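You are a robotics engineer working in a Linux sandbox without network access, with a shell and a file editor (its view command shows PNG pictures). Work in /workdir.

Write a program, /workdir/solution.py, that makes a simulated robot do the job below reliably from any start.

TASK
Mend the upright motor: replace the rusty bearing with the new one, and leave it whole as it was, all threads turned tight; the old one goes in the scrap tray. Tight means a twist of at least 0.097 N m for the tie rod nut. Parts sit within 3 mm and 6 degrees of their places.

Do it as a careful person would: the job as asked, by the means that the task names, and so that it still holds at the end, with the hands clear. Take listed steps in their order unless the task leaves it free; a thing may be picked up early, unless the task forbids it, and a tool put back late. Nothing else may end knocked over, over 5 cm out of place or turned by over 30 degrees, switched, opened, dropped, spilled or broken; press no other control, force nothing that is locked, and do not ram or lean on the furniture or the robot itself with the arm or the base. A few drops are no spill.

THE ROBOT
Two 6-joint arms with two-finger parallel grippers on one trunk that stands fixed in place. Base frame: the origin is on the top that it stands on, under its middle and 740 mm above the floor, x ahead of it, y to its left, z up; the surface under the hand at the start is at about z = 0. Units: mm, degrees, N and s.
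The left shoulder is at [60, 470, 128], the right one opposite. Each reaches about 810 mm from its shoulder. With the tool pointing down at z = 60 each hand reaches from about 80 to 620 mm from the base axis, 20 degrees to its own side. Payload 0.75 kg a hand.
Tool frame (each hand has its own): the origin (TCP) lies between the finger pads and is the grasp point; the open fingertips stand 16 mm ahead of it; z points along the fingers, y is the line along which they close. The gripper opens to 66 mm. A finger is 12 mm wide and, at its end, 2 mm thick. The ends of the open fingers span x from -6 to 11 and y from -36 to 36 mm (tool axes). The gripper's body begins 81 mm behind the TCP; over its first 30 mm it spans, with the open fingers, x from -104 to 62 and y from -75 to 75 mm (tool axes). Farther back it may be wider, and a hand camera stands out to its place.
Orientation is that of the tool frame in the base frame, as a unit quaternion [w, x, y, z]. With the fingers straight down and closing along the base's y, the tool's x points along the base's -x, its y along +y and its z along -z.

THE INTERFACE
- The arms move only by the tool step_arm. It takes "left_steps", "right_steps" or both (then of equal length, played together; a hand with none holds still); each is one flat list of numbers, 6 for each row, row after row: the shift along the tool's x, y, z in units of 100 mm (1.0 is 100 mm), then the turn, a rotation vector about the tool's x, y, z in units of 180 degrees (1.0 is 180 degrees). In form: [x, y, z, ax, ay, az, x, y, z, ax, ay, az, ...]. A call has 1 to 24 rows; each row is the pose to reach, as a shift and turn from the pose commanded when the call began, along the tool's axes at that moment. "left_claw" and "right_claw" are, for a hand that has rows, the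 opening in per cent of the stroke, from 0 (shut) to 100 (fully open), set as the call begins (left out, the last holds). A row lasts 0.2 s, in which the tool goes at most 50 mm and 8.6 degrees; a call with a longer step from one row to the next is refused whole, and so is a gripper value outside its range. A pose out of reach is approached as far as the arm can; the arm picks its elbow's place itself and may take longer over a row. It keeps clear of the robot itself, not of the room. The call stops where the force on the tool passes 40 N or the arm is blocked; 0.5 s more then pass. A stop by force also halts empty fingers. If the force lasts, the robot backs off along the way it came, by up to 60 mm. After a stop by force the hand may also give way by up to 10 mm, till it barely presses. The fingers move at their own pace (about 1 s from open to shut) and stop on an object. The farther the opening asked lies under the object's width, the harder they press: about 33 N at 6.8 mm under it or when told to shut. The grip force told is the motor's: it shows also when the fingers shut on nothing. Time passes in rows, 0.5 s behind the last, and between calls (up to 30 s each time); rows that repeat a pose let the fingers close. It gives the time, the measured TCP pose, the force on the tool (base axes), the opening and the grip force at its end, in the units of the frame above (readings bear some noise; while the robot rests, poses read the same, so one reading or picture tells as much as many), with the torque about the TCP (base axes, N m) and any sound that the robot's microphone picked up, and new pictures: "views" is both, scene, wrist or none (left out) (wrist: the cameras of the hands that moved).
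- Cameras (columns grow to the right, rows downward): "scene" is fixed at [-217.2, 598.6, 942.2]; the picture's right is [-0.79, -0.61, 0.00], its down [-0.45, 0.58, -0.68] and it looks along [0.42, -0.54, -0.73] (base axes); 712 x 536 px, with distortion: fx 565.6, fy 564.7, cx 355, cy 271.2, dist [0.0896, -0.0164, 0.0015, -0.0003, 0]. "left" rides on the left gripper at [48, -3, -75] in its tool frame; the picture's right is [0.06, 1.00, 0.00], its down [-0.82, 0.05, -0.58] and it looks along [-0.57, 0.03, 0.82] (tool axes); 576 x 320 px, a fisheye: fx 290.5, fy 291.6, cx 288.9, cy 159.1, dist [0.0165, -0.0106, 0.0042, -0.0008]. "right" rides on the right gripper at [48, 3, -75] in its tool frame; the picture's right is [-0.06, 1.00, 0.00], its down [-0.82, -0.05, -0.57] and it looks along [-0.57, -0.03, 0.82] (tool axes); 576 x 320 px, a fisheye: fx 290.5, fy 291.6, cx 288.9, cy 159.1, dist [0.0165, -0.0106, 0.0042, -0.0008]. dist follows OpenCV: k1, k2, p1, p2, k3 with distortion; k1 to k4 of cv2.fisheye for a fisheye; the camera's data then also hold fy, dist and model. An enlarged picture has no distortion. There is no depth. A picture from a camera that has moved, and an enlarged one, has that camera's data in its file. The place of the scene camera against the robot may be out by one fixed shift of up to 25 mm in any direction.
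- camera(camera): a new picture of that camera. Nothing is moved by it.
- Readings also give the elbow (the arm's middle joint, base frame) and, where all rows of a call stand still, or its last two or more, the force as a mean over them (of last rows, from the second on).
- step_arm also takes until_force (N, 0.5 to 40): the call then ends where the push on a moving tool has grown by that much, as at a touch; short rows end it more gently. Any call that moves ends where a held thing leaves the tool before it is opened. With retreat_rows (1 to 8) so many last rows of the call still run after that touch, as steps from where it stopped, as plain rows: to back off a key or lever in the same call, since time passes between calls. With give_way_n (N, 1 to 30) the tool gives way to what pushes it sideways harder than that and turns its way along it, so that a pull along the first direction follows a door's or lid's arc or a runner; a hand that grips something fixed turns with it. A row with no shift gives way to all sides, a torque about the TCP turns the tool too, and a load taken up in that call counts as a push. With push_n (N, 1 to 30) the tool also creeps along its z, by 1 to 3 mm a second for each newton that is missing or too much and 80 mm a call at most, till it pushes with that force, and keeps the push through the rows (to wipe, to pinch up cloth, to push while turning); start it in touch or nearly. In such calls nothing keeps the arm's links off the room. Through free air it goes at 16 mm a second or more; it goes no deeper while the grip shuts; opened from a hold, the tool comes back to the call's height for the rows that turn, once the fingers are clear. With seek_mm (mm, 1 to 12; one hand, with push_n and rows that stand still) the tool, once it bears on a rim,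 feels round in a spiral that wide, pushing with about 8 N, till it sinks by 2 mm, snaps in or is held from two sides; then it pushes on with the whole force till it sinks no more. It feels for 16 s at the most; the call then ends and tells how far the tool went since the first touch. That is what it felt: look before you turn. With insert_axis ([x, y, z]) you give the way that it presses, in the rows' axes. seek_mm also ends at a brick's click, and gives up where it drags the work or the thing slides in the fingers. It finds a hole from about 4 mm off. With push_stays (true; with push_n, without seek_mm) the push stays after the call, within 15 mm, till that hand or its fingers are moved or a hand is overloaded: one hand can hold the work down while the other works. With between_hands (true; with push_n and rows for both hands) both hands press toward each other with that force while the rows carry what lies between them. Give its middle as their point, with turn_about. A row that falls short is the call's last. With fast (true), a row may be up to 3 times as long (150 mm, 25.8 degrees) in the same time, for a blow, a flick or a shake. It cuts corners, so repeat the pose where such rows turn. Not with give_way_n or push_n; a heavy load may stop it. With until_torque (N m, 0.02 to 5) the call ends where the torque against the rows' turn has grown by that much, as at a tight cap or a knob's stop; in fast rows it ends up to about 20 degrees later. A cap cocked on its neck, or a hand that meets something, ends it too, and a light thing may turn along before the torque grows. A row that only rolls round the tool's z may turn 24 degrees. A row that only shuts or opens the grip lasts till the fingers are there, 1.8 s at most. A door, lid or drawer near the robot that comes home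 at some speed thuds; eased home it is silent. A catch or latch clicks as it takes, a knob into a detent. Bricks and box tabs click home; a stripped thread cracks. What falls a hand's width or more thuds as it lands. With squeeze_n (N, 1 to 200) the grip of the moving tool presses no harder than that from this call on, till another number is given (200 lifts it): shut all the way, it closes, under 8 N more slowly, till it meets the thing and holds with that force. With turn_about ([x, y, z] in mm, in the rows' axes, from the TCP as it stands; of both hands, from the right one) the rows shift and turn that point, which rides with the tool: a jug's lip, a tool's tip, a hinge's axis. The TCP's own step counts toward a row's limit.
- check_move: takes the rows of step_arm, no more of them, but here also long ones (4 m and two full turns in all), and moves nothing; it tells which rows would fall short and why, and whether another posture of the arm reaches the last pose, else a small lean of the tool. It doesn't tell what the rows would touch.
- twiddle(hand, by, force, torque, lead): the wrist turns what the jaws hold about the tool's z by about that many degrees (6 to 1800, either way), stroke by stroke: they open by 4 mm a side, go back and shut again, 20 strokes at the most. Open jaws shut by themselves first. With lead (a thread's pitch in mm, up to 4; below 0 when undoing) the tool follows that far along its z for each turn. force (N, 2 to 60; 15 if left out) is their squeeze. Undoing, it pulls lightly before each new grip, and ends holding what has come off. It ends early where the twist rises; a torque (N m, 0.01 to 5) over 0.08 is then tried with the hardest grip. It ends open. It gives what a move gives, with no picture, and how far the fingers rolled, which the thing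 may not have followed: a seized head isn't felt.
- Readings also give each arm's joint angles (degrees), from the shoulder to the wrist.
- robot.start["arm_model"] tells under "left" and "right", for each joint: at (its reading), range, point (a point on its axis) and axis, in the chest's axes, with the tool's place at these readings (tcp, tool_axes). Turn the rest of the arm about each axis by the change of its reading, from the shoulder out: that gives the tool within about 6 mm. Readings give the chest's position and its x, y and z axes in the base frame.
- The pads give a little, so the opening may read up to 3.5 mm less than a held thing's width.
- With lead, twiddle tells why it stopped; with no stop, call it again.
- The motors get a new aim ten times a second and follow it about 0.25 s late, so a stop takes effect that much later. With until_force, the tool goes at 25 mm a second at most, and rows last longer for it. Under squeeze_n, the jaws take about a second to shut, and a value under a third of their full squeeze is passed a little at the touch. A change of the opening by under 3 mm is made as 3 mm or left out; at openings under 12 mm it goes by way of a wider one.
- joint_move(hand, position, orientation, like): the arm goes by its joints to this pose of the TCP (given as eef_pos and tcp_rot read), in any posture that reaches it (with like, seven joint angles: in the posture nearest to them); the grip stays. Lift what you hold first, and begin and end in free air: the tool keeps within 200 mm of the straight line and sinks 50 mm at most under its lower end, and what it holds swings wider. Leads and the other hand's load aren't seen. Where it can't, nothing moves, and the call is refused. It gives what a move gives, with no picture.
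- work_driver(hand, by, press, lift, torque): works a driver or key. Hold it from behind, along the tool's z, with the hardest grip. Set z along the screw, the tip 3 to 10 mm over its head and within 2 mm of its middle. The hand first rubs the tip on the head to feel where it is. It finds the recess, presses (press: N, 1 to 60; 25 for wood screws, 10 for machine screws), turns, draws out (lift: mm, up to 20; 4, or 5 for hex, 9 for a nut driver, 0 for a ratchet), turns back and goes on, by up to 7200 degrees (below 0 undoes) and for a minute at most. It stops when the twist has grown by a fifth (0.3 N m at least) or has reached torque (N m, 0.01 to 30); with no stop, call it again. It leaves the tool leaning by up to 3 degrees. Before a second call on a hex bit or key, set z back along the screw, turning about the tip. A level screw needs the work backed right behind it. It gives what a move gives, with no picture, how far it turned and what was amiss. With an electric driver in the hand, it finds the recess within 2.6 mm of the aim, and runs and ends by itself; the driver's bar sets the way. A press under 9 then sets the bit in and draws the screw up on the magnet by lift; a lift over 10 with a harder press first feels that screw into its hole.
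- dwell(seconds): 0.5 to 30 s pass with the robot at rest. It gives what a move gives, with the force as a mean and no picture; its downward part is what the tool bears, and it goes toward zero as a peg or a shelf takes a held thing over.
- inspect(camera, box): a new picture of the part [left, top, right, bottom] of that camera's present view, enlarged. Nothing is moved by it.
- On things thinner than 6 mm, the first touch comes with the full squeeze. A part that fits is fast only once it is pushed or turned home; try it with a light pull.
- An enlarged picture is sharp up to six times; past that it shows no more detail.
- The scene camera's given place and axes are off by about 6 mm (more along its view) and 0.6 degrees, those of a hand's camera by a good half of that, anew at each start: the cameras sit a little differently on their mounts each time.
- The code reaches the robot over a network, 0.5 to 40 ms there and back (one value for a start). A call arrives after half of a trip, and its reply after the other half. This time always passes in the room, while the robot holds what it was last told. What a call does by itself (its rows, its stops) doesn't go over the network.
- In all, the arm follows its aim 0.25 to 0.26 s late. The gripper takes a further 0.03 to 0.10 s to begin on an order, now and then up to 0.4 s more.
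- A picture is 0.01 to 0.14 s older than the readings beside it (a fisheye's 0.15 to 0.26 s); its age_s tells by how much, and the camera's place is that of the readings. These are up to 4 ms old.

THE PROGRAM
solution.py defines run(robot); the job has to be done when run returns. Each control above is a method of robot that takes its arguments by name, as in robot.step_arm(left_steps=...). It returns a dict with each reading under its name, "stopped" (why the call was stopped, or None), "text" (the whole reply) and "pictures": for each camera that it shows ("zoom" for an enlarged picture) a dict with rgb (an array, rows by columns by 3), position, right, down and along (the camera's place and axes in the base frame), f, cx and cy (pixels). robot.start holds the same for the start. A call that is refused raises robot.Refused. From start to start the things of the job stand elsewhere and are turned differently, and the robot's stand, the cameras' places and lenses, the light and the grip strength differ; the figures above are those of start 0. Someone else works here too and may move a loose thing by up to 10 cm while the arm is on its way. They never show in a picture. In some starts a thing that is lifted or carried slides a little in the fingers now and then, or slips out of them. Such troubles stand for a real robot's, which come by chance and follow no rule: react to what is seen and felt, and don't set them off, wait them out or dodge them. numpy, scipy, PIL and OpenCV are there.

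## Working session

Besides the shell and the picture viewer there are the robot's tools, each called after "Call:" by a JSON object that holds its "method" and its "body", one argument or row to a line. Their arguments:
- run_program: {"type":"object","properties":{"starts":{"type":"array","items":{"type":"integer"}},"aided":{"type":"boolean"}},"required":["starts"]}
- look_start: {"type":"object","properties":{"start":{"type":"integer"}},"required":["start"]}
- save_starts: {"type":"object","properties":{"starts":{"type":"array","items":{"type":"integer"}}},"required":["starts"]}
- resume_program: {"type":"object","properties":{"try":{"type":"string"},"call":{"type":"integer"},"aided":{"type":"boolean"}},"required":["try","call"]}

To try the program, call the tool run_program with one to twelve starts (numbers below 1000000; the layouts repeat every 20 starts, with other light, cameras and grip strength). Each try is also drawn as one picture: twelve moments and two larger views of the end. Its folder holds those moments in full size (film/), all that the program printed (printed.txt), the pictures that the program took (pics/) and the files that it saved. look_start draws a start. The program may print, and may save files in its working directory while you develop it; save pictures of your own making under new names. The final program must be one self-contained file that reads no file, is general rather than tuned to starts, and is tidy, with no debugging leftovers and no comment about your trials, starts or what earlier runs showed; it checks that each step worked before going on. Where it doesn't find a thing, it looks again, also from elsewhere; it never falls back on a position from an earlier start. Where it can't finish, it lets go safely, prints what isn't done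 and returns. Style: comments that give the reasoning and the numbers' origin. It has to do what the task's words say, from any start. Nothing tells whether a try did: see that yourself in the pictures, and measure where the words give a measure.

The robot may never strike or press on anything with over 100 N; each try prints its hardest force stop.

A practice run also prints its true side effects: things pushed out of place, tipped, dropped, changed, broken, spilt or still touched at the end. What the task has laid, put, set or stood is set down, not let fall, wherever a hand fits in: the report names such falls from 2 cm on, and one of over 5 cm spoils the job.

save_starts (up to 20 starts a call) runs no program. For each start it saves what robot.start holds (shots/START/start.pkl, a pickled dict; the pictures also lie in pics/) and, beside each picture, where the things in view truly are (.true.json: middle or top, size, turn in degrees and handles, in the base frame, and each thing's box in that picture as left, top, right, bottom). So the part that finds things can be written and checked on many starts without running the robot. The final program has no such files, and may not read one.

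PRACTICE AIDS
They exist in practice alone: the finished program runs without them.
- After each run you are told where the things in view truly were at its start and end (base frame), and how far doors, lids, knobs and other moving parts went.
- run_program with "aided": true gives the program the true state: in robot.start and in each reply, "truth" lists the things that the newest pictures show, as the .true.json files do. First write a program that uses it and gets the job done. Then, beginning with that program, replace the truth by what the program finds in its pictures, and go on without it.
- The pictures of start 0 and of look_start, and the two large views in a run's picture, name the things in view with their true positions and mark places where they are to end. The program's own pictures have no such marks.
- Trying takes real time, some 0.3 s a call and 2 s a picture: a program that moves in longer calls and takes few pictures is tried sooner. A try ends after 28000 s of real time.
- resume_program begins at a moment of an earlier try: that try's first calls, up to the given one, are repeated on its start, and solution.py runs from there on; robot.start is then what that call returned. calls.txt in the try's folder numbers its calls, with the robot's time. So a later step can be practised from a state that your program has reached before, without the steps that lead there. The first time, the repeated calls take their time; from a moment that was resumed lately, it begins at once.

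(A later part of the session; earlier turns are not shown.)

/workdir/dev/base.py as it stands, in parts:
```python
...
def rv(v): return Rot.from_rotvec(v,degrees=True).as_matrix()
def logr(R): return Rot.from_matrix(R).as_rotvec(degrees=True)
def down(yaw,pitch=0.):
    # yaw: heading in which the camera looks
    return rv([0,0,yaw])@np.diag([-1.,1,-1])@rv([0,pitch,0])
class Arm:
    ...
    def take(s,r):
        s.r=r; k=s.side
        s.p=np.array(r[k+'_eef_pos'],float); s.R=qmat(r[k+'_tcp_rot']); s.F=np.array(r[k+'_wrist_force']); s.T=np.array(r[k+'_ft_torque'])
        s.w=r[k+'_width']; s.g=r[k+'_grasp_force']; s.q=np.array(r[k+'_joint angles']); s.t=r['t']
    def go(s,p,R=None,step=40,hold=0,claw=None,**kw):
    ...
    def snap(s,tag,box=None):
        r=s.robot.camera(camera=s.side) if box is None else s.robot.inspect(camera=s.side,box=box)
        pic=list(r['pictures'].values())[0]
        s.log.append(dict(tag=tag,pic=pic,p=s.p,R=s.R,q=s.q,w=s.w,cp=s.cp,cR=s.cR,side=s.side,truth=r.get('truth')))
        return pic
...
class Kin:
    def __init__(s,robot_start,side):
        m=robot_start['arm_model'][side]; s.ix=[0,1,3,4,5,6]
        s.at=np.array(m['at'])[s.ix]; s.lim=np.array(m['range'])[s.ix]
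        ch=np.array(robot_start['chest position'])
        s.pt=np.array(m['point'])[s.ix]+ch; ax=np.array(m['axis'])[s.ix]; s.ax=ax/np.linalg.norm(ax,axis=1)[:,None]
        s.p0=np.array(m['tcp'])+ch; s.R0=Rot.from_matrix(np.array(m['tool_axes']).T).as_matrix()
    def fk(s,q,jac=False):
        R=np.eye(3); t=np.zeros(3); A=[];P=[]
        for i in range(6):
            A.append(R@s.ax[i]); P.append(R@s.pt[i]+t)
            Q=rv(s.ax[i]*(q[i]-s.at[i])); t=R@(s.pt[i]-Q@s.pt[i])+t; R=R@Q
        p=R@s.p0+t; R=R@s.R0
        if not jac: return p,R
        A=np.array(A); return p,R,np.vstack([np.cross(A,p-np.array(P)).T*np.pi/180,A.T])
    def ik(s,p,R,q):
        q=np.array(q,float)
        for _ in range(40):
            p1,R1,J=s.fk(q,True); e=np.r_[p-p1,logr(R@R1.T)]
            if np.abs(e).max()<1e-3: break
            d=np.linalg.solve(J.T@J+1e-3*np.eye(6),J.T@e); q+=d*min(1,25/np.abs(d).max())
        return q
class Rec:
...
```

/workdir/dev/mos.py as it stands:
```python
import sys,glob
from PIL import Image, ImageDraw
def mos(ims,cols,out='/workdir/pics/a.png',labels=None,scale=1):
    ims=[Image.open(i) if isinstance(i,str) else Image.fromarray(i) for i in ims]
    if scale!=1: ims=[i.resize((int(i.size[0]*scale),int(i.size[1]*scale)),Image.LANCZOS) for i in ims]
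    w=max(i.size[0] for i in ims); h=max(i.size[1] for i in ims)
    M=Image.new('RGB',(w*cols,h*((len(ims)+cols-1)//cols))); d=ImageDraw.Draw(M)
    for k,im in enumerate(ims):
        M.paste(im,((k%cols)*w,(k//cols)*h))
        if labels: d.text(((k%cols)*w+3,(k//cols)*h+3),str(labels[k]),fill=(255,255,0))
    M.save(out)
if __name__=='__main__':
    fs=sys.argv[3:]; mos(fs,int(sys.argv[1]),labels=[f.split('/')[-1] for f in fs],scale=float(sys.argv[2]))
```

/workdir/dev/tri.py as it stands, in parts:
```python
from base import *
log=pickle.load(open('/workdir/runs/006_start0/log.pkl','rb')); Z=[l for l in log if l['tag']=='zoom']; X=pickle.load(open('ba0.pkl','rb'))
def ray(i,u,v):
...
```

```bash
cd /workdir/dev; cat > vis.py <<'E'
from base import *
UP=np.array([0,0,1.])
def unit(v): return v/np.linalg.norm(v,axis=-1,keepdims=True)
def radial(deg): a=np.radians(deg); return np.stack([np.cos(a),np.sin(a),0*a],-1)
class View:
    def __init__(s,pic):
        s.rgb=pic['rgb']; s.c=np.array(pic['position'],float)
        s.R=Rot.from_matrix(np.array([pic['right'],pic['down'],pic['along']]).T).as_matrix()
        s.f=np.array([pic['f'],pic.get('fy',pic['f'])]); s.mid=np.array([pic['cx'],pic['cy']]); s.model=pic.get('model'); s.dist=pic.get('dist')
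        s.img=cv2.GaussianBlur(s.rgb.astype(np.float32),(0,0),0.7)
    def pix(s,X):
        z=np.maximum(X[...,2:],1.); xy=X[...,:2]/z; r2=(xy**2).sum(-1,keepdims=True)+1e-12
        if s.model=='fisheye':
            r=np.sqrt(r2); t=np.arctan(r); k=s.dist; xy=xy/r*t*(1+k[0]*t**2+k[1]*t**4+k[2]*t**6+k[3]*t**8)
        elif s.model=='radial':
            k=s.dist; x,y=xy[...,:1],xy[...,1:]
            xy=xy*(1+k[0]*r2+k[1]*r2**2+k[4]*r2**3)+np.concatenate([2*k[2]*x*y+k[3]*(r2+2*x*x),k[2]*(r2+2*y*y)+2*k[3]*x*y],-1)
        return xy*s.f+s.mid
    def project(s,P): return s.pix((P-s.c)@s.R)
    def sample(s,uv):
        uv=uv.astype(np.float32); return cv2.remap(s.img,uv[...,0],uv[...,1],cv2.INTER_LINEAR,borderMode=cv2.BORDER_REPLICATE)
    def edges(s,u,t,reach):
        "candidate offsets along the normal, and their strengths"
        n=np.c_[-t[:,1],t[:,0]]; k=np.arange(-reach-2,reach+2.1,.5)
        base=u[:,None]+k[None,:,None]*n[:,None]
        a,b,c=(s.sample(base+d*t[:,None]) for d in(-1.5,0,1.5)); m=(a+b+c)/3
        g=np.linalg.norm(m[:,2:]-m[:,:-2],axis=2); side=np.linalg.norm(a-c,axis=2)[:,1:-1]/3
        l,g0,r=g[:,:-2],g[:,1:-1],g[:,2:]
        peak=(g0>l)&(g0>=r)&(g0>1.5*side[:,1:-1])
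        off=k[2:-2]+.25*(l-r)/np.minimum(l-2*g0+r,-1e-6)
        return n,np.where(peak,off,99),np.where(peak,g0,0)
class Shape:
    def __init__(s): s.rows=[]; s.tags=[]; s.cyl=[]; s.box=[]; s.sides=[]
    def add(s,tag,P,T,n1,n2): s.rows.append(np.stack(np.broadcast_arrays(P,T,n1,n2),1)); s.tags+=[tag]*len(P)
    def lathe(s,tag,prof,at=(0,0),n=120,arc=(0,360)):
        "prof runs upward on the outside and inward on the top"
        prof=np.array(prof,float); d=unit(np.diff(prof,axis=0)); e=radial(arc[0]+(np.arange(n)+.5)*(arc[1]-arc[0])/n)
        for i in range(1,len(prof)-1):
            s.add(f'{tag}{i}',np.r_[at,prof[i,1]]+prof[i,0]*e,np.cross(UP,e),*(d[j,1]*e-d[j,0]*UP for j in(i-1,i)))
    def line(s,tag,a,b,n1,n2,n=8):
        a,b=np.array(a,float),np.array(b,float); s.add(tag,a+(b-a)*((np.arange(n)+.5)/n)[:,None],unit(b-a),np.array(n1,float),np.array(n2,float))
    def pts(s,c):
        rows=list(s.rows); tags=list(s.tags)
        for tag,x,y,r,z0,z1,n in s.sides:
            d=c[:2]-(x,y); h=np.degrees(np.arctan2(d[1],d[0])); w=np.degrees(np.arccos(min(1,r/np.linalg.norm(d))))
            for e in radial(np.array([h-w,h+w])):
                P=np.array([x,y,0])+r*e+np.linspace(z0,z1,n)[:,None]*UP; rows.append(np.stack(np.broadcast_arrays(P,UP,c-P,c-P),1)); tags+=[tag]*n
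        return np.concatenate(rows),np.array(tags)
    def visible(s,A,c):
        P=A[:,0]; D=c-P; L=np.linalg.norm(D,axis=1); D=D/L[:,None]
        ok=np.maximum((A[:,2]*D).sum(1),(A[:,3]*D).sum(1))>0.05
        def slab(o,d,lo,hi):
            d=np.where(np.abs(d)<1e-9,1e-9,d); a,b=(lo-o)/d,(hi-o)/d; return np.minimum(a,b),np.maximum(a,b)
        for x,y,r,z0,z1 in s.cyl:
            o=P[:,:2]-(x,y); a=(D[:,:2]**2).sum(1)+1e-9; b=(o*D[:,:2]).sum(1); q=b*b-a*((o*o).sum(1)-r*r); h=np.sqrt(np.maximum(q,0))
            t0,t1=slab(P[:,2],D[:,2],z0,z1); ok&=~((q>0)&(np.minimum(t1,(h-b)/a)>np.maximum(np.maximum(t0,(-h-b)/a),0)+.8))
        for ang,lo,hi in s.box:
            Q=rv([0,0,ang]); t0,t1=slab(P@Q,D@Q,np.array(lo),np.array(hi)); ok&=~(t1.min(1)>np.maximum(t0.max(1),0)+.8)
        return ok
D0=dict(pa=84,pz=12,pc=1,pb=73,pbz=17,pbr=4.6,pwr=6.5,pwz=13.2,fR=84,fz=50,fc=1.8,ft=8,fb=52.3,fbz=55.2,fwz=51.2,fr=62.3,f0=58,f1=120,f2=123,fw=1,
  bx=-88.3,bw=25.5,b0=61,b1=111.5,bt=3,rr=4,R=56,sz=137.5,sc=1.8,scz=2,hR=21.5,hz=153,hc=2,hcz=2,rib0=22,rib1=50,ribz0=143,ribz1=138,ribw=1.25,lr=10,lz=136,nz=147,nr=6.3,ni=5,tz=150.2,tr=2.6)
def housing(d):
    globals().update(d); S=Shape()
    for k in range(4):
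        e=radial(np.array(90.*k)); t=np.cross(UP,e)
        for tag,a,z,n1,n2 in(('plate_top',pa-pc,pz,UP,e+UP),('plate_side',pa,pz-pc,e,e+UP),('plate_foot',pa,0,e,e)): S.line(tag,a*e-80*t+z*UP,a*e+80*t+z*UP,n1,n2,30)
        for tag,b,z,wz in(('pbolt',pb,pbz,pwz),('fbolt',fb,fbz,fwz)):
            at=((e+t)*b)[:2]; S.lathe(tag,[(pbr,z-1),(pbr,z),(0,z)],at,14); S.lathe(tag+'w',[(pwr,wz-1),(pwr,wz),(0,wz)],at,14); S.cyl.append((*at,4.8,z-6,z-.5))
    S.lathe('flange',[(fR-1,fz-ft),(fR,fz-ft),(fR,fz-fc),(fR-fc,fz),(0,fz)],n=140)
    S.cyl+=[(0,0,fR-.5,fz-ft,fz-1.5),(0,0,55.7,fz,125)]
    for a in range(5,360,10):
        if abs(a%180-90)<10 or abs(a-180)<20: continue
        e=radial(np.array(a*1.)); t=np.cross(UP,e); S.box.append((a,(50,-fw,f0),(fr,fw,f1)))
        for w in(-1,1):
            S.line('fin',fr*e+w*fw*t+f0*UP,fr*e+w*fw*t+f1*UP,e,w*t,7); S.line('fintop',57*e+w*fw*t+f2*UP,fr*e+w*fw*t+f1*UP,UP+.5*e,w*t,3)
        S.line('finend',fr*e-fw*t+f1*UP,fr*e+fw*t+f1*UP,e,UP+.5*e,1)
    X,Y,_=np.eye(3); S.box.append((0,(bx+.5,-bw+2,b0+2),(-40,bw-2,b1-2))); S.box.append((0,(bx+.5,-bw+.5,b0+.5),(bx+bt-.5,bw-.5,b1-.5)))
    for x,n in((bx,-X),(bx+bt,X)):
        S.line('lid',(x,-bw+2,b1),(x,bw-2,b1),n,UP,16)
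        for w in(-1,1): S.line('lid',(x,w*bw,b0+2),(x,w*bw,b1-2),n,w*Y,12)
    for y in(-68,68):
        S.sides.append(('rod',0,y,rr,54,110,10)); S.cyl.append((0,y,3.8,50,149)); S.box.append((0,(-8.5,y-9,115),(8.5,y+9,125)))
        S.lathe('tip',[(4,tz-3),(tr,tz),(0,tz)],(0,y),12)
    return S
def shield(d,S):
    globals().update(d)
    S.lathe('rim',[(R,125),(R,sz-scz),(R-sc,sz),(0,sz+2)],n=140); S.lathe('hub',[(hR,140),(hR,hz-hcz),(hR-hc,hz),(0,hz)],n=60)
    S.cyl+=[(0,0,R-.3,125,sz-scz),(0,0,R-sc-.3,125,sz-.3),(0,0,hR-.3,125,hz-hcz),(0,0,hR-hc-.3,125,hz-.3)]
    S.sides+=[('hubside',0,0,hR,141,149,4),('rimside',0,0,R,126,134,3)]
    for a in range(0,360,60):
        e=radial(np.array(a*1.)); t=np.cross(UP,e)
        for w in(-1,1): S.line('rib',rib0*e+w*ribw*t+ribz0*UP,rib1*e+w*ribw*t+ribz1*UP,UP,w*t,10)
    for y in(-68,68):
        a=np.sign(y)*90; S.lathe('lug',[(lr,125),(lr,lz),(0,lz)],(0,y),20,(a-110,a+110)); S.cyl.append((0,y,lr-.5,125,lz-.5)); S.box.append((0,(-7,min(y,y*.8),125),(7,max(y,y*.8),135.5)))
    return S
def nuts(d,S):
    globals().update(d)
    for y in(-68,68): S.lathe('nut',[(7,nz-1),(nr,nz),(ni,nz),(ni,nz-5)],(0,y),24); S.cyl.append((0,y,6.5,136,146))
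    return S
def finger_mask(v,u):
    im=cv2.blur(v.rgb.astype(np.float32),(3,3)); dark=(im.max(2)<75)&(im[...,2]-im[...,0]<12)
    dark=cv2.dilate(cv2.morphologyEx(dark.astype(np.uint8),cv2.MORPH_OPEN,np.ones((9,9))),np.ones((11,11)))
    h,w=dark.shape; inside=(u[:,0]>3)&(u[:,0]<w-4)&(u[:,1]>3)&(u[:,1]<h-4); i=np.clip(u.round().astype(int),0,[w-1,h-1])
    return inside&(dark[i[:,1],i[:,0]]==0)
def overlay(v,u,col=None,k=2):
    im=cv2.resize((255*(v.rgb/255)**.8).astype(np.uint8),None,fx=k,fy=k,interpolation=cv2.INTER_CUBIC)
    for i,p in enumerate(u): cv2.circle(im,tuple(int(x) for x in((p+.5)*k-.5)*16),16,(255,0,0) if col is None or not col[i] else (0,255,0),-1,16,4)
    return im
E
cat > fit.py <<'E'
from vis import *
from mos import mos
def fit(views,build,d,free,sched,verbose=True):
    d=dict(d)
    for reach,sig in sched:
        n=len(free); H=np.zeros((n+6*len(views),)*2); b=np.zeros(len(H)); Sd=[build({**d,k:d[k]+.01}) for k in free]; S=build(d); stats={}; out=[]
        for i,v in enumerate(views):
            A,tags=S.pts(v.c); u=v.project(A[:,0]); ok=S.visible(A,v.c)&finger_mask(v,u); A,tags,u=A[ok],tags[ok],u[ok]
            t=unit(v.project(A[:,0]+.1*A[:,1])-u); nn,off,g=v.edges(u,t,reach)
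            w=g/(g+12)*(g>2.5)*np.exp(-.5*(off/sig)**2); j=w.argmax(1); r=off[np.arange(len(u)),j]; w=w.max(1); r=np.where(w>0,r,0)
            J=np.zeros((len(u),len(H)))
            for k in range(n): J[:,k]=((v.project(Sd[k].pts(v.c)[0][ok,0])-u)*nn).sum(1)/.01
            for k in range(6):
                x=np.eye(6)[k]*.01; J[:,n+6*i+k]=((v.pix((A[:,0]-v.c-x[3:])@(rv(x[:3])@v.R))-u)*nn).sum(1)/.01
            H+=J.T@(J*w[:,None]); b+=J.T@(w*r); out.append((u,(w>.1)&(np.abs(r)<1)))
            for tg,ww,rr_ in zip(tags,w,r): stats.setdefault(tg,[]).append((ww,rr_))
        x=np.linalg.solve(H+np.eye(len(H))*.3,b)
        for k,key in enumerate(free): d[key]+=x[k]
        for i,v in enumerate(views): v.R=rv(x[n+6*i:n+6*i+3])@v.R; v.c=v.c+x[n+6*i+3:n+6*i+6]
    if verbose:
        print({k:round(float(d[k]),2) for k in free})
        print(' '.join(f'{k}:{len(s)}/{np.mean(np.array(s)[:,0]):.2f}' for k,s in stats.items()))
    return d,out
if __name__=='__main__':
    log=pickle.load(open('/workdir/runs/006_start0/log.pkl','rb')); Z=[l for l in log if l['tag']=='zoom']; X=pickle.load(open('ba0.pkl','rb'))
    V=[]
    for l,x in zip(Z,X):
        v=View(l['pic']); v.R=rv(x[:3])@v.R; v.c=v.c+x[3:]-[200,100,0]; V.append(v)
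    build=lambda d: nuts(d,shield(d,housing(d)))
    free=[k for k in D0 if k not in('hz','R')]
    d,out=fit(V,build,D0,free,[(6,3)]*4+[(4,1.5)]*5+[(3,1)]*6)
    pickle.dump(d,open('d1.pkl','wb'))
    mos([overlay(v,*o,k=1.7) for v,o in zip(V,out)],2)
E
time python3 fit.py
```

```text
{'pa': 84.02, 'pz': 9.61, 'pc': 1.34, 'pb': 73.12, 'pbz': 14.98, 'pbr': 4.78, 'pwr': 6.65, 'pwz': 10.36, 'fR': 83.99, 'fz': 48.72, 'fc': 1.51, 'ft': 8.57, 'fb': 52.07, 'fbz': 54.22, 'fwz': 49.12, 'fr': 63.09, 'f0': 58.0, 'f1': 118.78, 'f2': 121.59, 'fw': 1.2, 'bx': -89.22, 'bw': 24.74, 'b0': 61.0, 'b1': 107.03, 'bt': 4.18, 'rr': 3.61, 'sz': 135.89, 'sc': 1.98, 'scz': 2.14, 'hR': 23.5, 'hc': 1.99, 'hcz': 2.16, 'rib0': 21.47, 'rib1': 49.7, 'ribz0': 139.95, 'ribz1': 136.38, 'ribw': 1.32, 'lr': 9.88, 'lz': 135.45, 'nz': 146.87, 'nr': 6.35, 'ni': 4.95, 'tz': 149.94, 'tr': 2.67}
plate_top:96/0.66 plate_side:93/0.56 pbolt1:70/0.74 pboltw1:56/0.76 fbolt1:108/0.73 fboltw1:88/0.64 plate_foot:54/0.49 flange1:61/0.53 flange2:265/0.62 flange3:273/0.55 fintop:343/0.76 fin:585/0.66 finend:66/0.65 lid:163/0.49 tip1:96/0.55 rim1:340/0.62 rim2:494/0.59 hub1:165/0.57 hub2:232/0.45 rib:360/0.58 lug1:113/0.63 nut1:177/0.65 nut2:151/0.68 hubside:29/0.51 rimside:23/0.57
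real	0m10.734s
user	0m14.575s
sys	0m0.262s
```

View /workdir/pics/a.png

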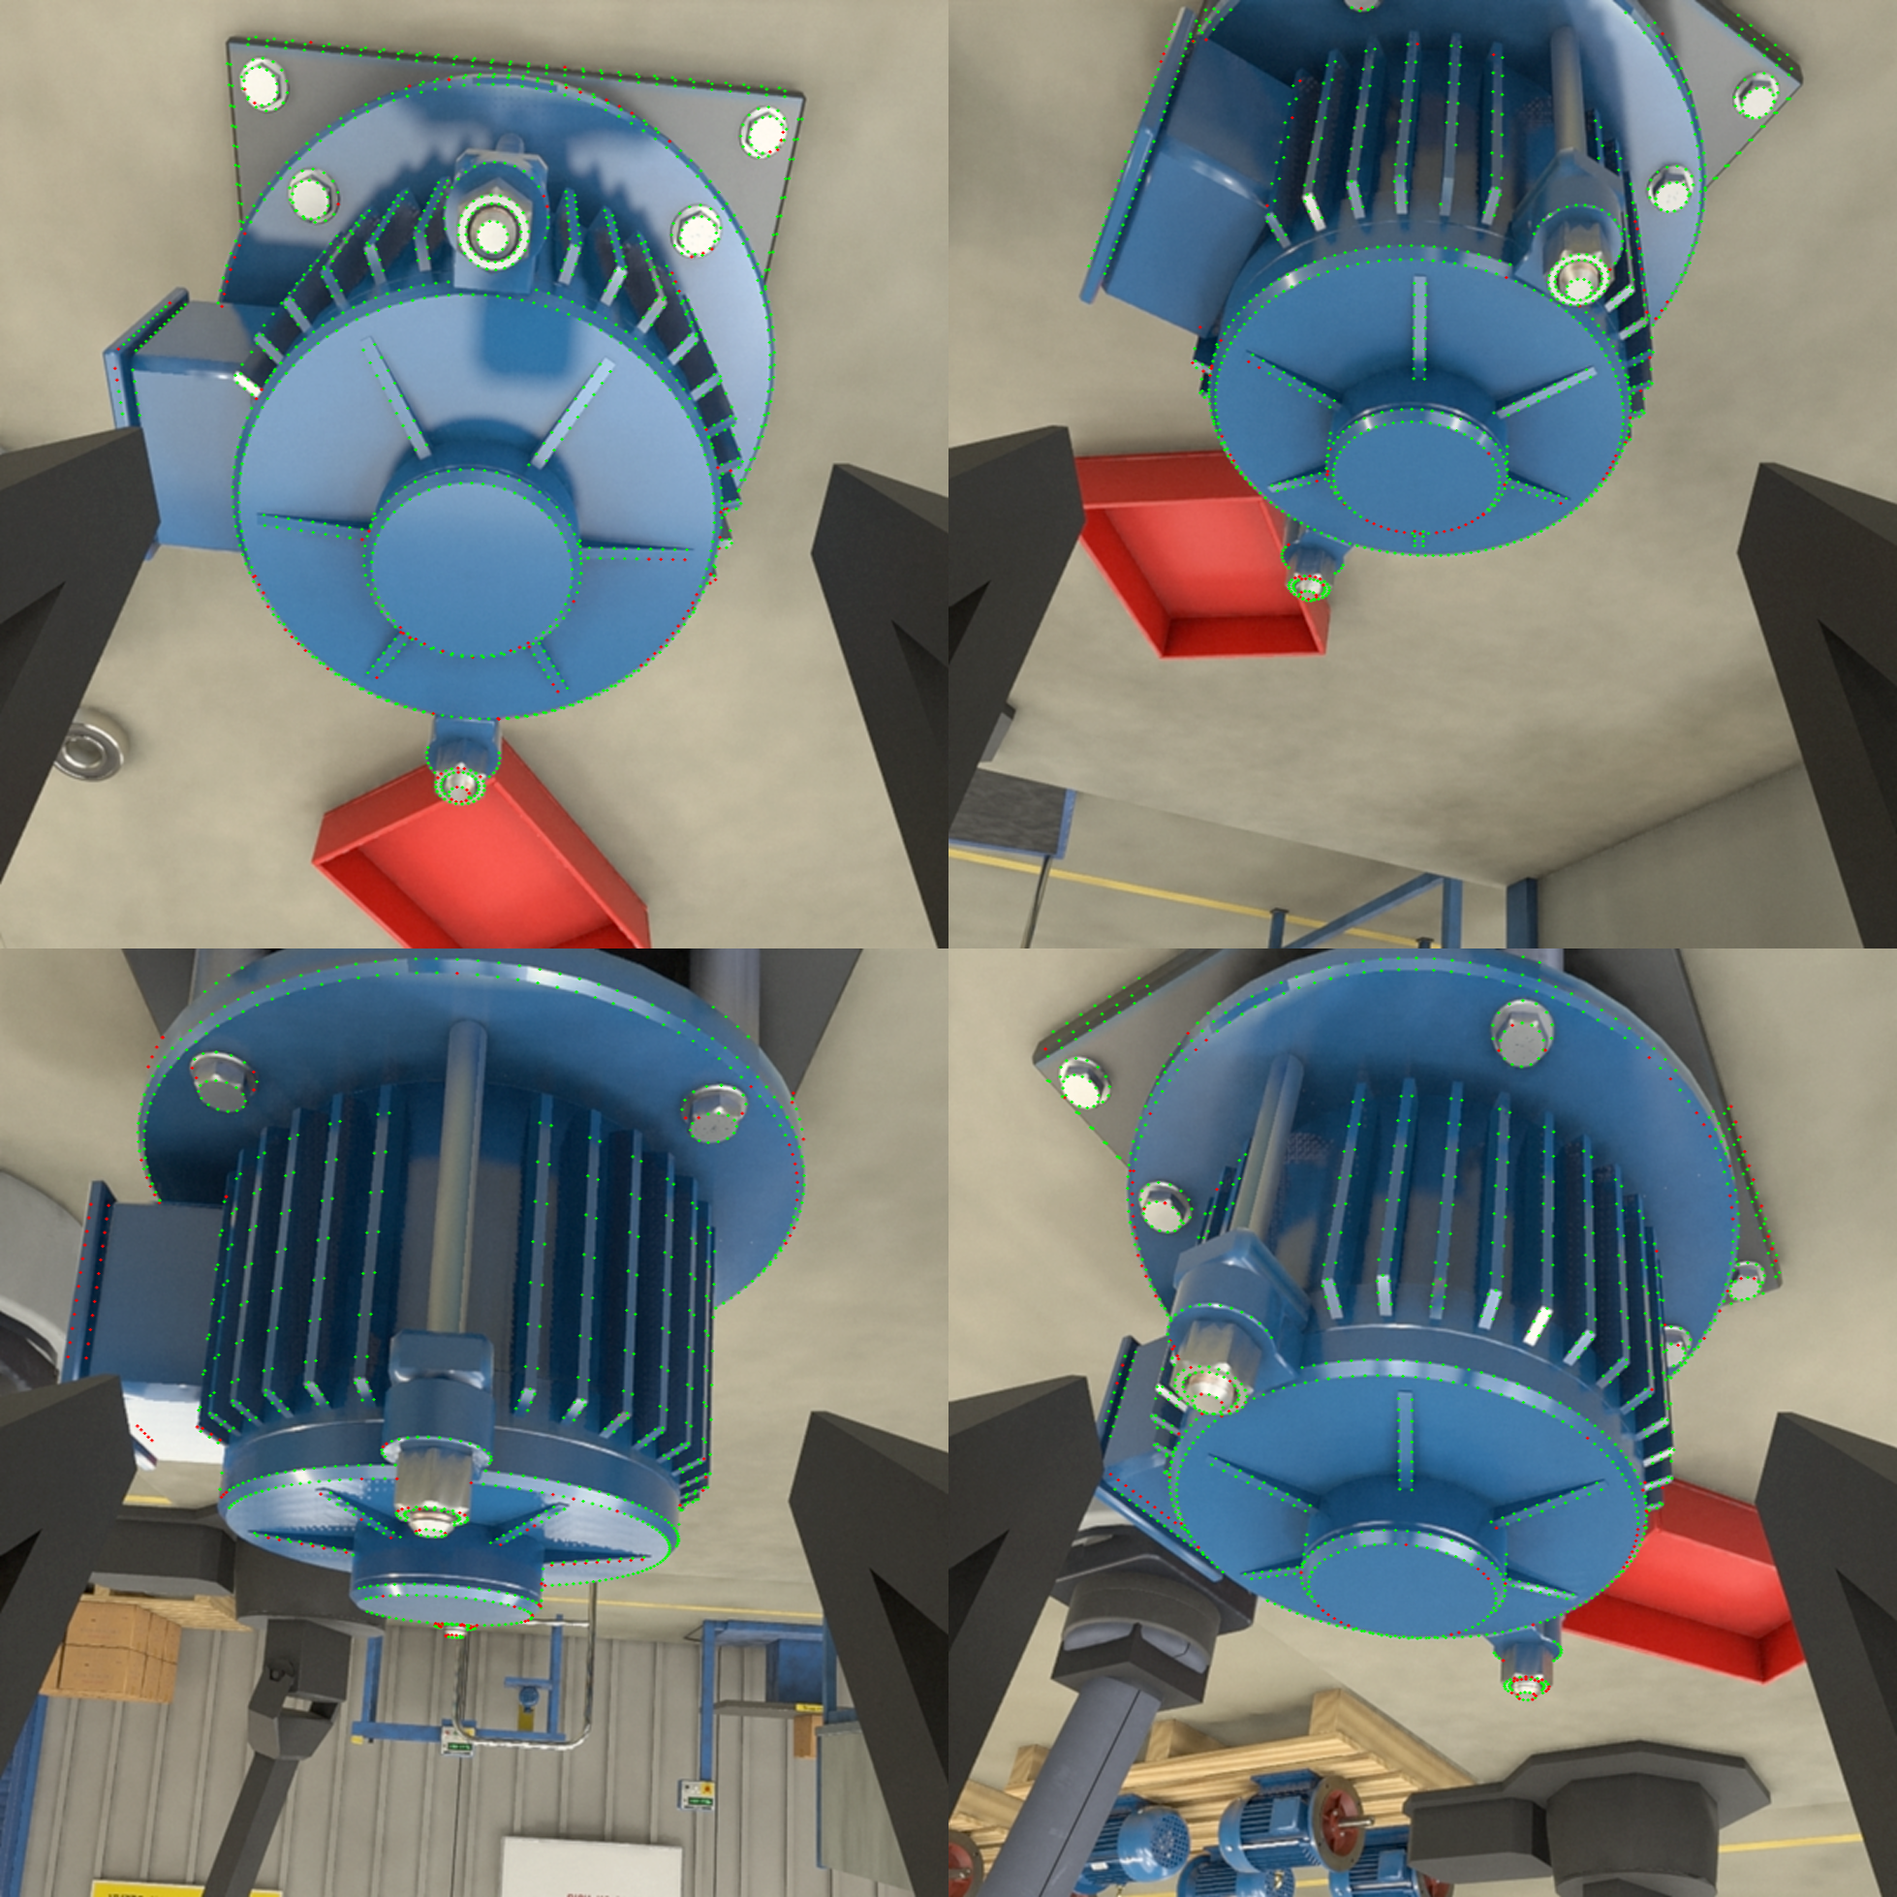

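```bash
cd /workdir; cat > solution.py <<'E'
import sys; sys.path.insert(0,'/workdir/dev')
from base import *
def run(robot):
    robot=Rec(robot)
    M=np.array([t for t in robot.start['truth'] if t['name']=='ribbed end shield'][0]['centre'])*[1,1,0]
    side='left' if M[1]>=0 else 'right'; sg=1 if side=='left' else -1
    b=Arm(robot,'right' if sg>0 else 'left'); b.go((280,-420*sg,260),down(0))
    a=Arm(robot,side); K=Kin(robot.start,side)
    for c in (100,50,20):
        b.go(b.cp,hold=6,claw=c); b.snap('fing'); b.snap('fingz',[150,30,410,290])
    a.go((300,200*sg,240),down(-60*sg)); a.go((300,200*sg,200),down(-100*sg))
    for c in (20,50,100):
        a.go(a.cp,hold=6,claw=c); a.snap('fing'); a.snap('fingz',[150,30,410,290])
    a.go((300,200*sg,240))
    a.go(M+[0,68*sg,250],down(-90*sg),hold=2); a.snap('far'); a.snap('farz',[160,0,400,240])
    for y in (68,0,-68):
        for yaw in ((-90,-40,10,60) if y<=0 else (60,10,-40,-90,-140)) :
            if y==0 and yaw not in(-90,10): continue
            a.go(M+[0,y*sg,195],down(yaw*sg),hold=2); a.snap(f'roll {y} {yaw}')
        a.go(M+[0,y*sg,200],down(-60*sg))
    a.go(M+[0,68*sg,200],down(-80*sg),hold=2); a.snap('mid'); a.snap('midz',[160,0,400,240])
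    q0=K.ik(a.cp,a.cR,a.q[K.ix])
    for j in range(6):
        for s in (-2.5,0,2.5,0):
            a.go(*K.fk(q0+np.eye(6)[j]*s*(.7 if j<3 else 1.5)),hold=1)
            if s==0: a.snap(f'hys {j}')
    for i in range(3): a.take(robot.dwell(seconds=1)); a.snap('still')
    pickle.dump((robot.start,M,a.log,b.log),open('log.pkl','wb'))
E
```

```text
(no output)
```

Call:
{"method": "run_program", "body": {
  "starts": [0,1,3,11,12,17],
  "aided": true
}}

```text
start 0: the program ran to its end; ended at 87 s after 95 calls; force stops 0; side effects: none; picture: runs/008_start0/film.png
truly, at the start (base frame, mm): ribbed end shield middle [200.0, 100.0, 139.0], turned -90.0 degrees; new bearing middle [27.0, -95.0, 6.0], turned -101.0 degrees; tie rod nut middle [200.0, 168.0, 142.0], turned -90.0 degrees; tie rod nut middle [200.0, 32.0, 142.0], turned -90.0 degrees; scrap tray top [213.0, -157.0, 4.0], turned -52.0 degrees; scrap tray middle [213.0, -157.0, 16.0], turned -52.0 degrees; leaflet middle [567.0, 304.0, 133.0], turned -88.0 degrees
truly, at the end (base frame, mm): ribbed end shield middle [200.0, 100.0, 139.0], turned -90.0 degrees; new bearing middle [27.0, -95.0, 6.0], turned -101.0 degrees; tie rod nut middle [200.0, 168.0, 142.0], turned -90.0 degrees; tie rod nut middle [200.0, 32.0, 142.0], turned -90.0 degrees; scrap tray top [213.0, -157.0, 4.0], turned -52.0 degrees; scrap tray middle [213.0, -157.0, 16.0], turned -52.0 degrees; leaflet middle [567.0, 304.0, 133.0], turned -88.0 degrees

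start 1: the program ran to its end; ended at 88 s after 95 calls; force stops 0; side effects: none; picture: runs/008_start1/film.png
truly, at the start (base frame, mm): ribbed end shield middle [200.0, -100.0, 139.0], turned -90.0 degrees; new bearing middle [52.0, -149.0, 6.0], turned -102.0 degrees; tie rod nut middle [200.0, -32.0, 142.0], turned -90.0 degrees; tie rod nut middle [200.0, -168.0, 142.0], turned -90.0 degrees; scrap tray top [222.0, -324.0, 4.0], turned -5.0 degrees; scrap tray middle [222.0, -324.0, 16.0], turned -5.0 degrees; leaflet middle [460.0, 180.0, 133.0], turned -104.0 degrees
truly, at the end (base frame, mm): ribbed end shield middle [200.0, -100.0, 139.0], turned -90.0 degrees; new bearing middle [52.0, -149.0, 6.0], turned -102.0 degrees; tie rod nut middle [200.0, -32.0, 142.0], turned -90.0 degrees; tie rod nut middle [200.0, -168.0, 142.0], turned -90.0 degrees; scrap tray top [222.0, -324.0, 4.0], turned -5.0 degrees; scrap tray middle [222.0, -324.0, 16.0], turned -5.0 degrees; leaflet middle [460.0, 180.0, 133.0], turned -104.0 degrees

start 3: the program ran to its end; ended at 86 s after 95 calls; force stops 0; side effects: none; picture: runs/008_start3/film.png
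truly, at the start (base frame, mm): ribbed end shield middle [150.0, 50.0, 139.0], turned -90.0 degrees; new bearing middle [132.0, -89.0, 6.0], turned -54.0 degrees; tie rod nut middle [150.0, 118.0, 142.0], turned -90.0 degrees; tie rod nut middle [150.0, -18.0, 142.0], turned -90.0 degrees; scrap tray top [200.0, -250.0, 4.0], turned -90.0 degrees; scrap tray middle [200.0, -250.0, 16.0], turned -90.0 degrees; leaflet middle [481.0, 256.0, 133.0], turned -93.0 degrees
truly, at the end (base frame, mm): ribbed end shield middle [150.0, 50.0, 139.0], turned -90.0 degrees; new bearing middle [132.0, -89.0, 6.0], turned -54.0 degrees; tie rod nut middle [150.0, 118.0, 142.0], turned -90.0 degrees; tie rod nut middle [150.0, -18.0, 142.0], turned -90.0 degrees; scrap tray top [200.0, -250.0, 4.0], turned -90.0 degrees; scrap tray middle [200.0, -250.0, 16.0], turned -90.0 degrees; leaflet middle [481.0, 256.0, 133.0], turned -93.0 degrees

start 11: the program ran to its end; ended at 85 s after 95 calls; force stops 0; side effects: none; picture: runs/008_start11/film.png
truly, at the start (base frame, mm): ribbed end shield middle [200.0, 0.0, 139.0], turned -90.0 degrees; new bearing middle [33.0, -255.0, 6.0], turned 133.0 degrees; tie rod nut middle [200.0, 68.0, 142.0], turned -90.0 degrees; tie rod nut middle [200.0, -68.0, 142.0], turned -90.0 degrees; scrap tray top [208.0, -206.0, 4.0], turned 103.0 degrees; scrap tray middle [208.0, -206.0, 16.0], turned 103.0 degrees; leaflet middle [485.0, 229.0, 133.0], turned -85.0 degrees
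truly, at the end (base frame, mm): ribbed end shield middle [200.0, 0.0, 139.0], turned -90.0 degrees; new bearing middle [33.0, -255.0, 6.0], turned 133.0 degrees; tie rod nut middle [200.0, 68.0, 142.0], turned -90.0 degrees; tie rod nut middle [200.0, -68.0, 142.0], turned -90.0 degrees; scrap tray top [208.0, -206.0, 4.0], turned 103.0 degrees; scrap tray middle [208.0, -206.0, 16.0], turned 103.0 degrees; leaflet middle [485.0, 229.0, 133.0], turned -85.0 degrees

start 12: the program ran to its end; ended at 88 s after 95 calls; force stops 0; side effects: none; picture: runs/008_start12/film.png
truly, at the start (base frame, mm): ribbed end shield middle [200.0, 50.0, 139.0], turned -90.0 degrees; new bearing middle [88.0, -122.0, 6.0], turned -111.0 degrees; tie rod nut middle [200.0, 118.0, 142.0], turned -90.0 degrees; tie rod nut middle [200.0, -18.0, 142.0], turned -90.0 degrees; scrap tray top [248.0, -126.0, 4.0], turned 62.0 degrees; scrap tray middle [248.0, -126.0, 16.0], turned 62.0 degrees; leaflet middle [501.0, 328.0, 133.0], turned -85.0 degrees
truly, at the end (base frame, mm): ribbed end shield middle [200.0, 50.0, 139.0], turned -90.0 degrees; new bearing middle [88.0, -122.0, 6.0], turned -111.0 degrees; tie rod nut middle [200.0, 118.0, 142.0], turned -90.0 degrees; tie rod nut middle [200.0, -18.0, 142.0], turned -90.0 degrees; scrap tray top [248.0, -126.0, 4.0], turned 62.0 degrees; scrap tray middle [248.0, -126.0, 16.0], turned 62.0 degrees; leaflet middle [501.0, 328.0, 133.0], turned -85.0 degrees

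start 17: the program ran to its end; ended at 88 s after 95 calls; force stops 0; side effects: none; picture: runs/008_start17/film.png
truly, at the start (base frame, mm): ribbed end shield middle [150.0, 100.0, 139.0], turned -90.0 degrees; new bearing middle [112.0, -71.0, 6.0], turned 71.0 degrees; tie rod nut middle [150.0, 168.0, 142.0], turned -90.0 degrees; tie rod nut middle [150.0, 32.0, 142.0], turned -90.0 degrees; scrap tray top [200.0, -200.0, 4.0], turned -90.0 degrees; scrap tray middle [200.0, -200.0, 16.0], turned -90.0 degrees; leaflet middle [447.0, 373.0, 133.0], turned -85.0 degrees
truly, at the end (base frame, mm): ribbed end shield middle [150.0, 100.0, 139.0], turned -90.0 degrees; new bearing middle [112.0, -71.0, 6.0], turned 71.0 degrees; tie rod nut middle [150.0, 168.0, 142.0], turned -90.0 degrees; tie rod nut middle [150.0, 32.0, 142.0], turned -90.0 degrees; scrap tray top [200.0, -200.0, 4.0], turned -90.0 degrees; scrap tray middle [200.0, -200.0, 16.0], turned -90.0 degrees; leaflet middle [447.0, 373.0, 133.0], turned -85.0 degrees
```

```bash
ls /workdir/runs
```

```text
002_start1
003_start1
004_start0
005_start0
006_start0
007_start0
007_start3
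007_start7
008_start0
008_start1
008_start11
008_start12
008_start17
008_start3
```

```bash
cd /workdir/dev; cat > trk.py <<'E'
from vis import *
from mos import mos
import copy
def edge_maps(v):
    gx,gy=(cv2.Sobel(v.img,cv2.CV_32F,*k,scale=.25) for k in((1,0),(0,1)))
    total=np.sqrt((gx**2+gy**2).sum(2)); out=[]
    for a in np.arange(12)*np.pi/12:
        g=np.sqrt(((gx*np.cos(a)+gy*np.sin(a))**2).sum(2)); e=(g/(g+20)*(g/(total+1e-3))**8).astype(np.float32)
        out.append(cv2.GaussianBlur(e,(0,0),1.3)-cv2.GaussianBlur(e,(0,0),6))
    return np.array(out)
def setup(v,S):
    A,tags=S.pts(v.c); u=v.project(A[:,0]); ok=S.visible(A,v.c)&finger_mask(v,u); return A[ok],tags[ok]
def jac(v,P,pivot):
    u=v.project(P); J=[]
    for k in range(6):
        x=np.eye(6)[k]*.01; J.append((v.project((P-pivot-x[3:])@rv(x[:3])+pivot)-u)/.01)
    return u,np.stack(J,-1)
def apply(v,x,pivot):
    Q=rv(x[:3]); v.R=Q@v.R; v.c=pivot+x[3:]+Q@(v.c-pivot)
def refine(v,A,sched):
    for reach,sig in sched:
        u,J=jac(v,A[:,0],v.c); t=unit(v.project(A[:,0]+.1*A[:,1])-u); n,off,g=v.edges(u,t,reach)
        Jn=(J*n[:,:,None]).sum(1); x=np.zeros(6); s=g/(g+12)*(g>3)
        for _ in range(4):
            e=off-(Jn@x)[:,None]; w=s*np.exp(-.5*(e/sig)**2); j=w.argmax(1); r=off[np.arange(len(u)),j]; w=w.max(1)
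            H=Jn.T@(Jn*w[:,None])+np.eye(6)*.3; x=np.linalg.solve(H,Jn.T@(w*r))
        apply(v,x,v.c)
    return w.mean(),(w>.1),H
def track(v,S,rot=2.5,mm=6,n=40000,top=4):
    A,tags=setup(v,S); rng=np.random.default_rng(0); E=edge_maps(v); h,w=E.shape[1:]
    u,J=jac(v,A[:,0],v.c); t=unit(v.project(A[:,0]+.1*A[:,1])-u); b=np.round((np.arctan2(t[:,1],t[:,0])+np.pi/2)/np.pi*12).astype(int)%12
    r=60; Ep=np.pad(E,((0,0),(r,r),(r,r))); ui=u.round().astype(int)
    cv2.setRNGSeed(0); _,lab,_=cv2.kmeans(A[:,0].astype(np.float32),24,None,(3,10,.1),1,cv2.KMEANS_PP_CENTERS); lab=lab.ravel()
    maps=np.zeros((24,2*r+1,2*r+1),np.float32)
    for (x,y),k,l in zip(ui,b,lab): maps[l]+=Ep[k,y:y+2*r+1,x:x+2*r+1]
    Jc=np.array([J[lab==l].mean(0) for l in range(24)]); sd=np.r_[[rot]*3,[mm]*3]
    def score(X,M):
        d=np.clip(np.einsum('cij,nj->nci',Jc,X).round().astype(int)+r,0,2*r); return M[np.arange(24),d[...,1],d[...,0]].sum(1)
    X=rng.normal(size=(n,6))*sd
    for k,(grow,step) in enumerate(((7,.25),(5,.15),(3,.08),(1,.04))):
        M=np.array([cv2.dilate(m,np.ones((grow,grow))) for m in maps]); s=score(X,M); best=X[np.argsort(-s)[:[400,200,100,50][k]]]
        if k<3:
            # wander mostly where the picture changes least
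            F=np.einsum('cij,cik->jk',Jc,Jc)/24; C=np.linalg.inv(F/(grow*.4)**2+np.diag(1/(sd*step*2)**2))
            X=np.vstack([best,np.repeat(best,20000//len(best),0)+rng.multivariate_normal(np.zeros(6),C,20000)])
    apply(v,best[0],v.c); A,_=setup(v,S); refine(v,A,[(5,2),(4,1.5)]); A,_=setup(v,S)
    q,good,H=refine(v,A,[(3,1),(3,.8),(3,.7)])
    return q,v.project(A[:,0]),good,H
if __name__=='__main__':
    d=pickle.load(open('d1.pkl','rb')); d.update(bw=26,b1=110.5,b0=60,bx=-89.5,bt=3.5,rr=4); S=nuts(d,shield(d,housing(d))); res={}
    for s in (0,1,3,11,12,17):
        st,M,log,_=pickle.load(open(f'../runs/008_start{s}/log.pkl','rb')); res[s]=[]; t0=time.time()
        for l in log:
            if l['tag'].startswith('fing'): continue
            v=View(l['pic']); v.c=v.c-M; R0,c0=v.R,v.c; q,u,good,H=track(v,S)
            res[s].append(dict(l,c=v.c,Rc=v.R,c0=c0,R0=R0,score=q,n=len(u),M=M))
        print(s,'%.1fs'%((time.time()-t0)/len(res[s])),' '.join('%.2f'%r['score'] for r in res[s]))
    pickle.dump(res,open('res8.pkl','wb'))
    for r in res[0]+res[12]:
        Q=r['Rc']@r['R0'].T; tcp=r['c']+Q@(r['p']-r['M']-r['c0'])
        print('%-12s %.2f %4d'%(r['tag'],r['score'],r['n']),logr(Q),tcp-(r['p']-r['M']))
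E
time python3 trk.py
```

```text
0 0.2s 0.49 0.60 0.52 0.51 0.51 0.54 0.52 0.49 0.56 0.46 0.51 0.55 0.54 0.54 0.58 0.54 0.53 0.53 0.53 0.54 0.53 0.53 0.53 0.53 0.53 0.53 0.53 0.53 0.53 0.54
1 0.2s 0.49 0.61 0.52 0.50 0.55 0.54 0.52 0.50 0.57 0.48 0.53 0.50 0.51 0.53 0.62 0.53 0.54 0.54 0.54 0.54 0.54 0.53 0.54 0.54 0.53 0.53 0.54 0.53 0.54 0.54
3 0.2s 0.52 0.61 0.55 0.54 0.52 0.53 0.56 0.54 0.55 0.48 0.60 0.53 0.50 0.50 0.60 0.49 0.51 0.52 0.53 0.52 0.52 0.52 0.51 0.51 0.53 0.53 0.52 0.53 0.51 0.51
11 0.2s 0.45 0.57 0.53 0.51 0.48 0.50 0.50 0.48 0.57 0.48 0.48 0.54 0.51 0.49 0.60 0.49 0.49 0.48 0.49 0.49 0.49 0.49 0.49 0.50 0.49 0.50 0.50 0.49 0.50 0.49
12 0.2s 0.55 0.65 0.59 0.59 0.56 0.57 0.58 0.56 0.60 0.57 0.57 0.59 0.58 0.57 0.66 0.57 0.57 0.57 0.57 0.57 0.57 0.58 0.57 0.57 0.57 0.57 0.57 0.57 0.57 0.57
17 0.2s 0.41 0.53 0.46 0.43 0.43 0.44 0.45 0.42 0.50 0.45 0.52 0.46 0.42 0.49 0.32 0.48 0.48 0.46 0.47 0.47 0.48 0.46 0.47 0.46 0.47 0.47 0.47 0.47 0.46 0.47
far          0.49 1312 [-0.19  0.98  0.84] [ 3.13 -0.   -4.26]
farz         0.60 1317 [-0.09  1.07  0.82] [ 2.96  0.09 -4.38]
roll 68 60   0.52  400 [-0.37  1.17  1.08] [-2.7   4.74 -4.09]
roll 68 10   0.51  606 [-0.19  1.38  1.09] [ 0.03  5.91 -3.88]
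roll 68 -40  0.51  863 [-0.26  1.06  1.08] [ 3.08  3.48 -4.08]
roll 68 -90  0.54 1201 [-0.18  0.99  1.04] [ 3.01 -0.22 -4.3 ]
roll 68 -140 0.52  979 [-0.22  0.91  1.03] [ 0.48 -2.6  -4.37]
roll 0 -90   0.49  605 [-0.28  0.68  1.08] [ 3.13  0.19 -4.36]
roll 0 10    0.56  530 [-0.16  0.93  0.95] [ 0.48  5.9  -3.9 ]
roll -68 -90 0.46  396 [0.15 1.1  0.88] [ 3.89  0.59 -4.22]
roll -68 -40 0.51  473 [0.01 1.21 0.48] [ 3.88  3.82 -3.81]
roll -68 10  0.55  704 [-0.12  1.2   0.87] [ 1.53  5.89 -3.79]
roll -68 60  0.54 1090 [-0.15  1.09  0.83] [-2.21  5.48 -3.74]
mid          0.54 1177 [-0.19  1.    1.05] [ 3.64  0.51 -4.15]
midz         0.58 1120 [-0.11  1.1   0.98] [ 3.48  0.62 -4.15]
hys 0        0.54 1164 [-0.17  1.    1.08] [ 3.69  0.67 -4.26]
hys 0        0.53 1179 [-0.19  0.99  1.02] [ 3.35  0.71 -4.17]
hys 1        0.53 1194 [-0.18  1.    1.01] [ 3.22  1.05 -3.83]
hys 1        0.53 1205 [-0.09  1.    1.04] [ 3.36  0.69 -4.38]
hys 2        0.54 1174 [-0.21  0.98  1.04] [ 3.23  0.32 -4.14]
hys 2        0.53 1198 [-0.07  1.06  1.06] [ 3.23  1.19 -4.35]
hys 3        0.53 1198 [-0.13  0.85  1.03] [ 3.74  0.79 -4.26]
hys 3        0.53 1210 [-0.24  1.2   1.07] [ 2.46  0.16 -4.18]
hys 4        0.53 1197 [-0.41  0.82  1.04] [ 3.95 -0.17 -4.24]
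hys 4        0.53 1213 [-0.09  1.06  1.05] [ 3.1   1.04 -4.17]
hys 5        0.53 1194 [-0.17  0.98  1.02] [ 3.2   0.51 -4.49]
hys 5        0.53 1181 [-0.16  0.99  1.08] [ 3.38  0.79 -4.38]
still        0.53 1179 [-0.17  0.98  1.05] [ 3.37  0.71 -4.29]
still        0.53 1203 [-0.16  1.    1.05] [ 3.46  0.72 -4.33]
still        0.54 1203 [-0.19  1.01  1.05] [ 3.49  0.58 -4.3 ]
far          0.55 1277 [-2.17  0.7   2.62] [-3.66 -2.62 -0.88]
farz         0.65 1322 [-2.06  0.82  2.59] [-3.75 -2.47 -0.74]
roll 68 60   0.59  488 [-1.67  0.88  2.81] [-4.09 -4.25 -0.67]
roll 68 10   0.59  611 [-1.67  0.69  2.84] [-3.92 -3.7  -0.48]
roll 68 -40  0.56  814 [-2.    0.62  2.84] [-4.12 -3.47 -0.48]
roll 68 -90  0.57 1205 [-2.11  0.72  2.81] [-3.77 -3.38 -0.87]
roll 68 -140 0.58  956 [-2.07  0.95  2.81] [-3.53 -3.5  -0.82]
roll 0 -90   0.56  564 [-2.42  0.86  2.86] [-4.16 -2.96 -0.61]
roll 0 10    0.60  618 [-1.81  0.54  2.71] [-4.47 -3.55 -0.19]
roll -68 -90 0.57  378 [-2.04  0.88  2.63] [-3.5  -2.81 -0.42]
roll -68 -40 0.57  491 [-1.89  0.54  2.53] [-3.43 -2.69 -0.11]
roll -68 10  0.59  769 [-1.64  0.85  2.58] [-3.72 -3.39 -0.23]
roll -68 60  0.58 1142 [-1.54  0.89  2.54] [-3.74 -3.5  -0.25]
mid          0.57 1121 [-2.12  0.7   2.84] [-3.97 -3.25 -0.58]
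midz         0.66 1107 [-2.05  0.78  2.78] [-4.17 -3.11 -0.57]
hys 0        0.57 1132 [-2.1   0.67  2.82] [-3.86 -3.29 -0.86]
hys 0        0.57 1142 [-2.12  0.7   2.83] [-3.99 -3.21 -0.68]
hys 1        0.57 1149 [-2.05  0.77  2.81] [-4.09 -2.86 -0.7 ]
hys 1        0.57 1148 [-2.12  0.63  2.79] [-3.94 -3.21 -0.93]
hys 2        0.57 1125 [-2.13  0.73  2.8 ] [-4.01 -3.15 -0.75]
hys 2        0.57 1150 [-2.06  0.66  2.81] [-4.05 -3.14 -1.  ]
hys 3        0.58 1140 [-1.99  0.46  2.78] [-3.07 -2.91 -0.8 ]
hys 3        0.57 1139 [-2.18  0.91  2.86] [-4.57 -3.47 -0.75]
hys 4        0.57 1136 [-2.23  0.64  2.84] [-3.61 -3.75 -0.82]
hys 4        0.57 1138 [-1.98  0.75  2.81] [-4.18 -2.97 -0.8 ]
hys 5        0.57 1141 [-2.1   0.69  2.8 ] [-3.82 -3.2  -0.92]
hys 5        0.57 1129 [-2.06  0.69  2.89] [-3.68 -2.99 -0.73]
still        0.57 1131 [-2.1   0.68  2.83] [-3.68 -3.15 -0.74]
still        0.57 1130 [-2.09  0.69  2.82] [-3.71 -3.11 -0.75]
still        0.57 1132 [-2.09  0.69  2.82] [-3.73 -3.16 -0.69]
real	0m43.698s
user	1m4.841s
sys	0m1.538s
```

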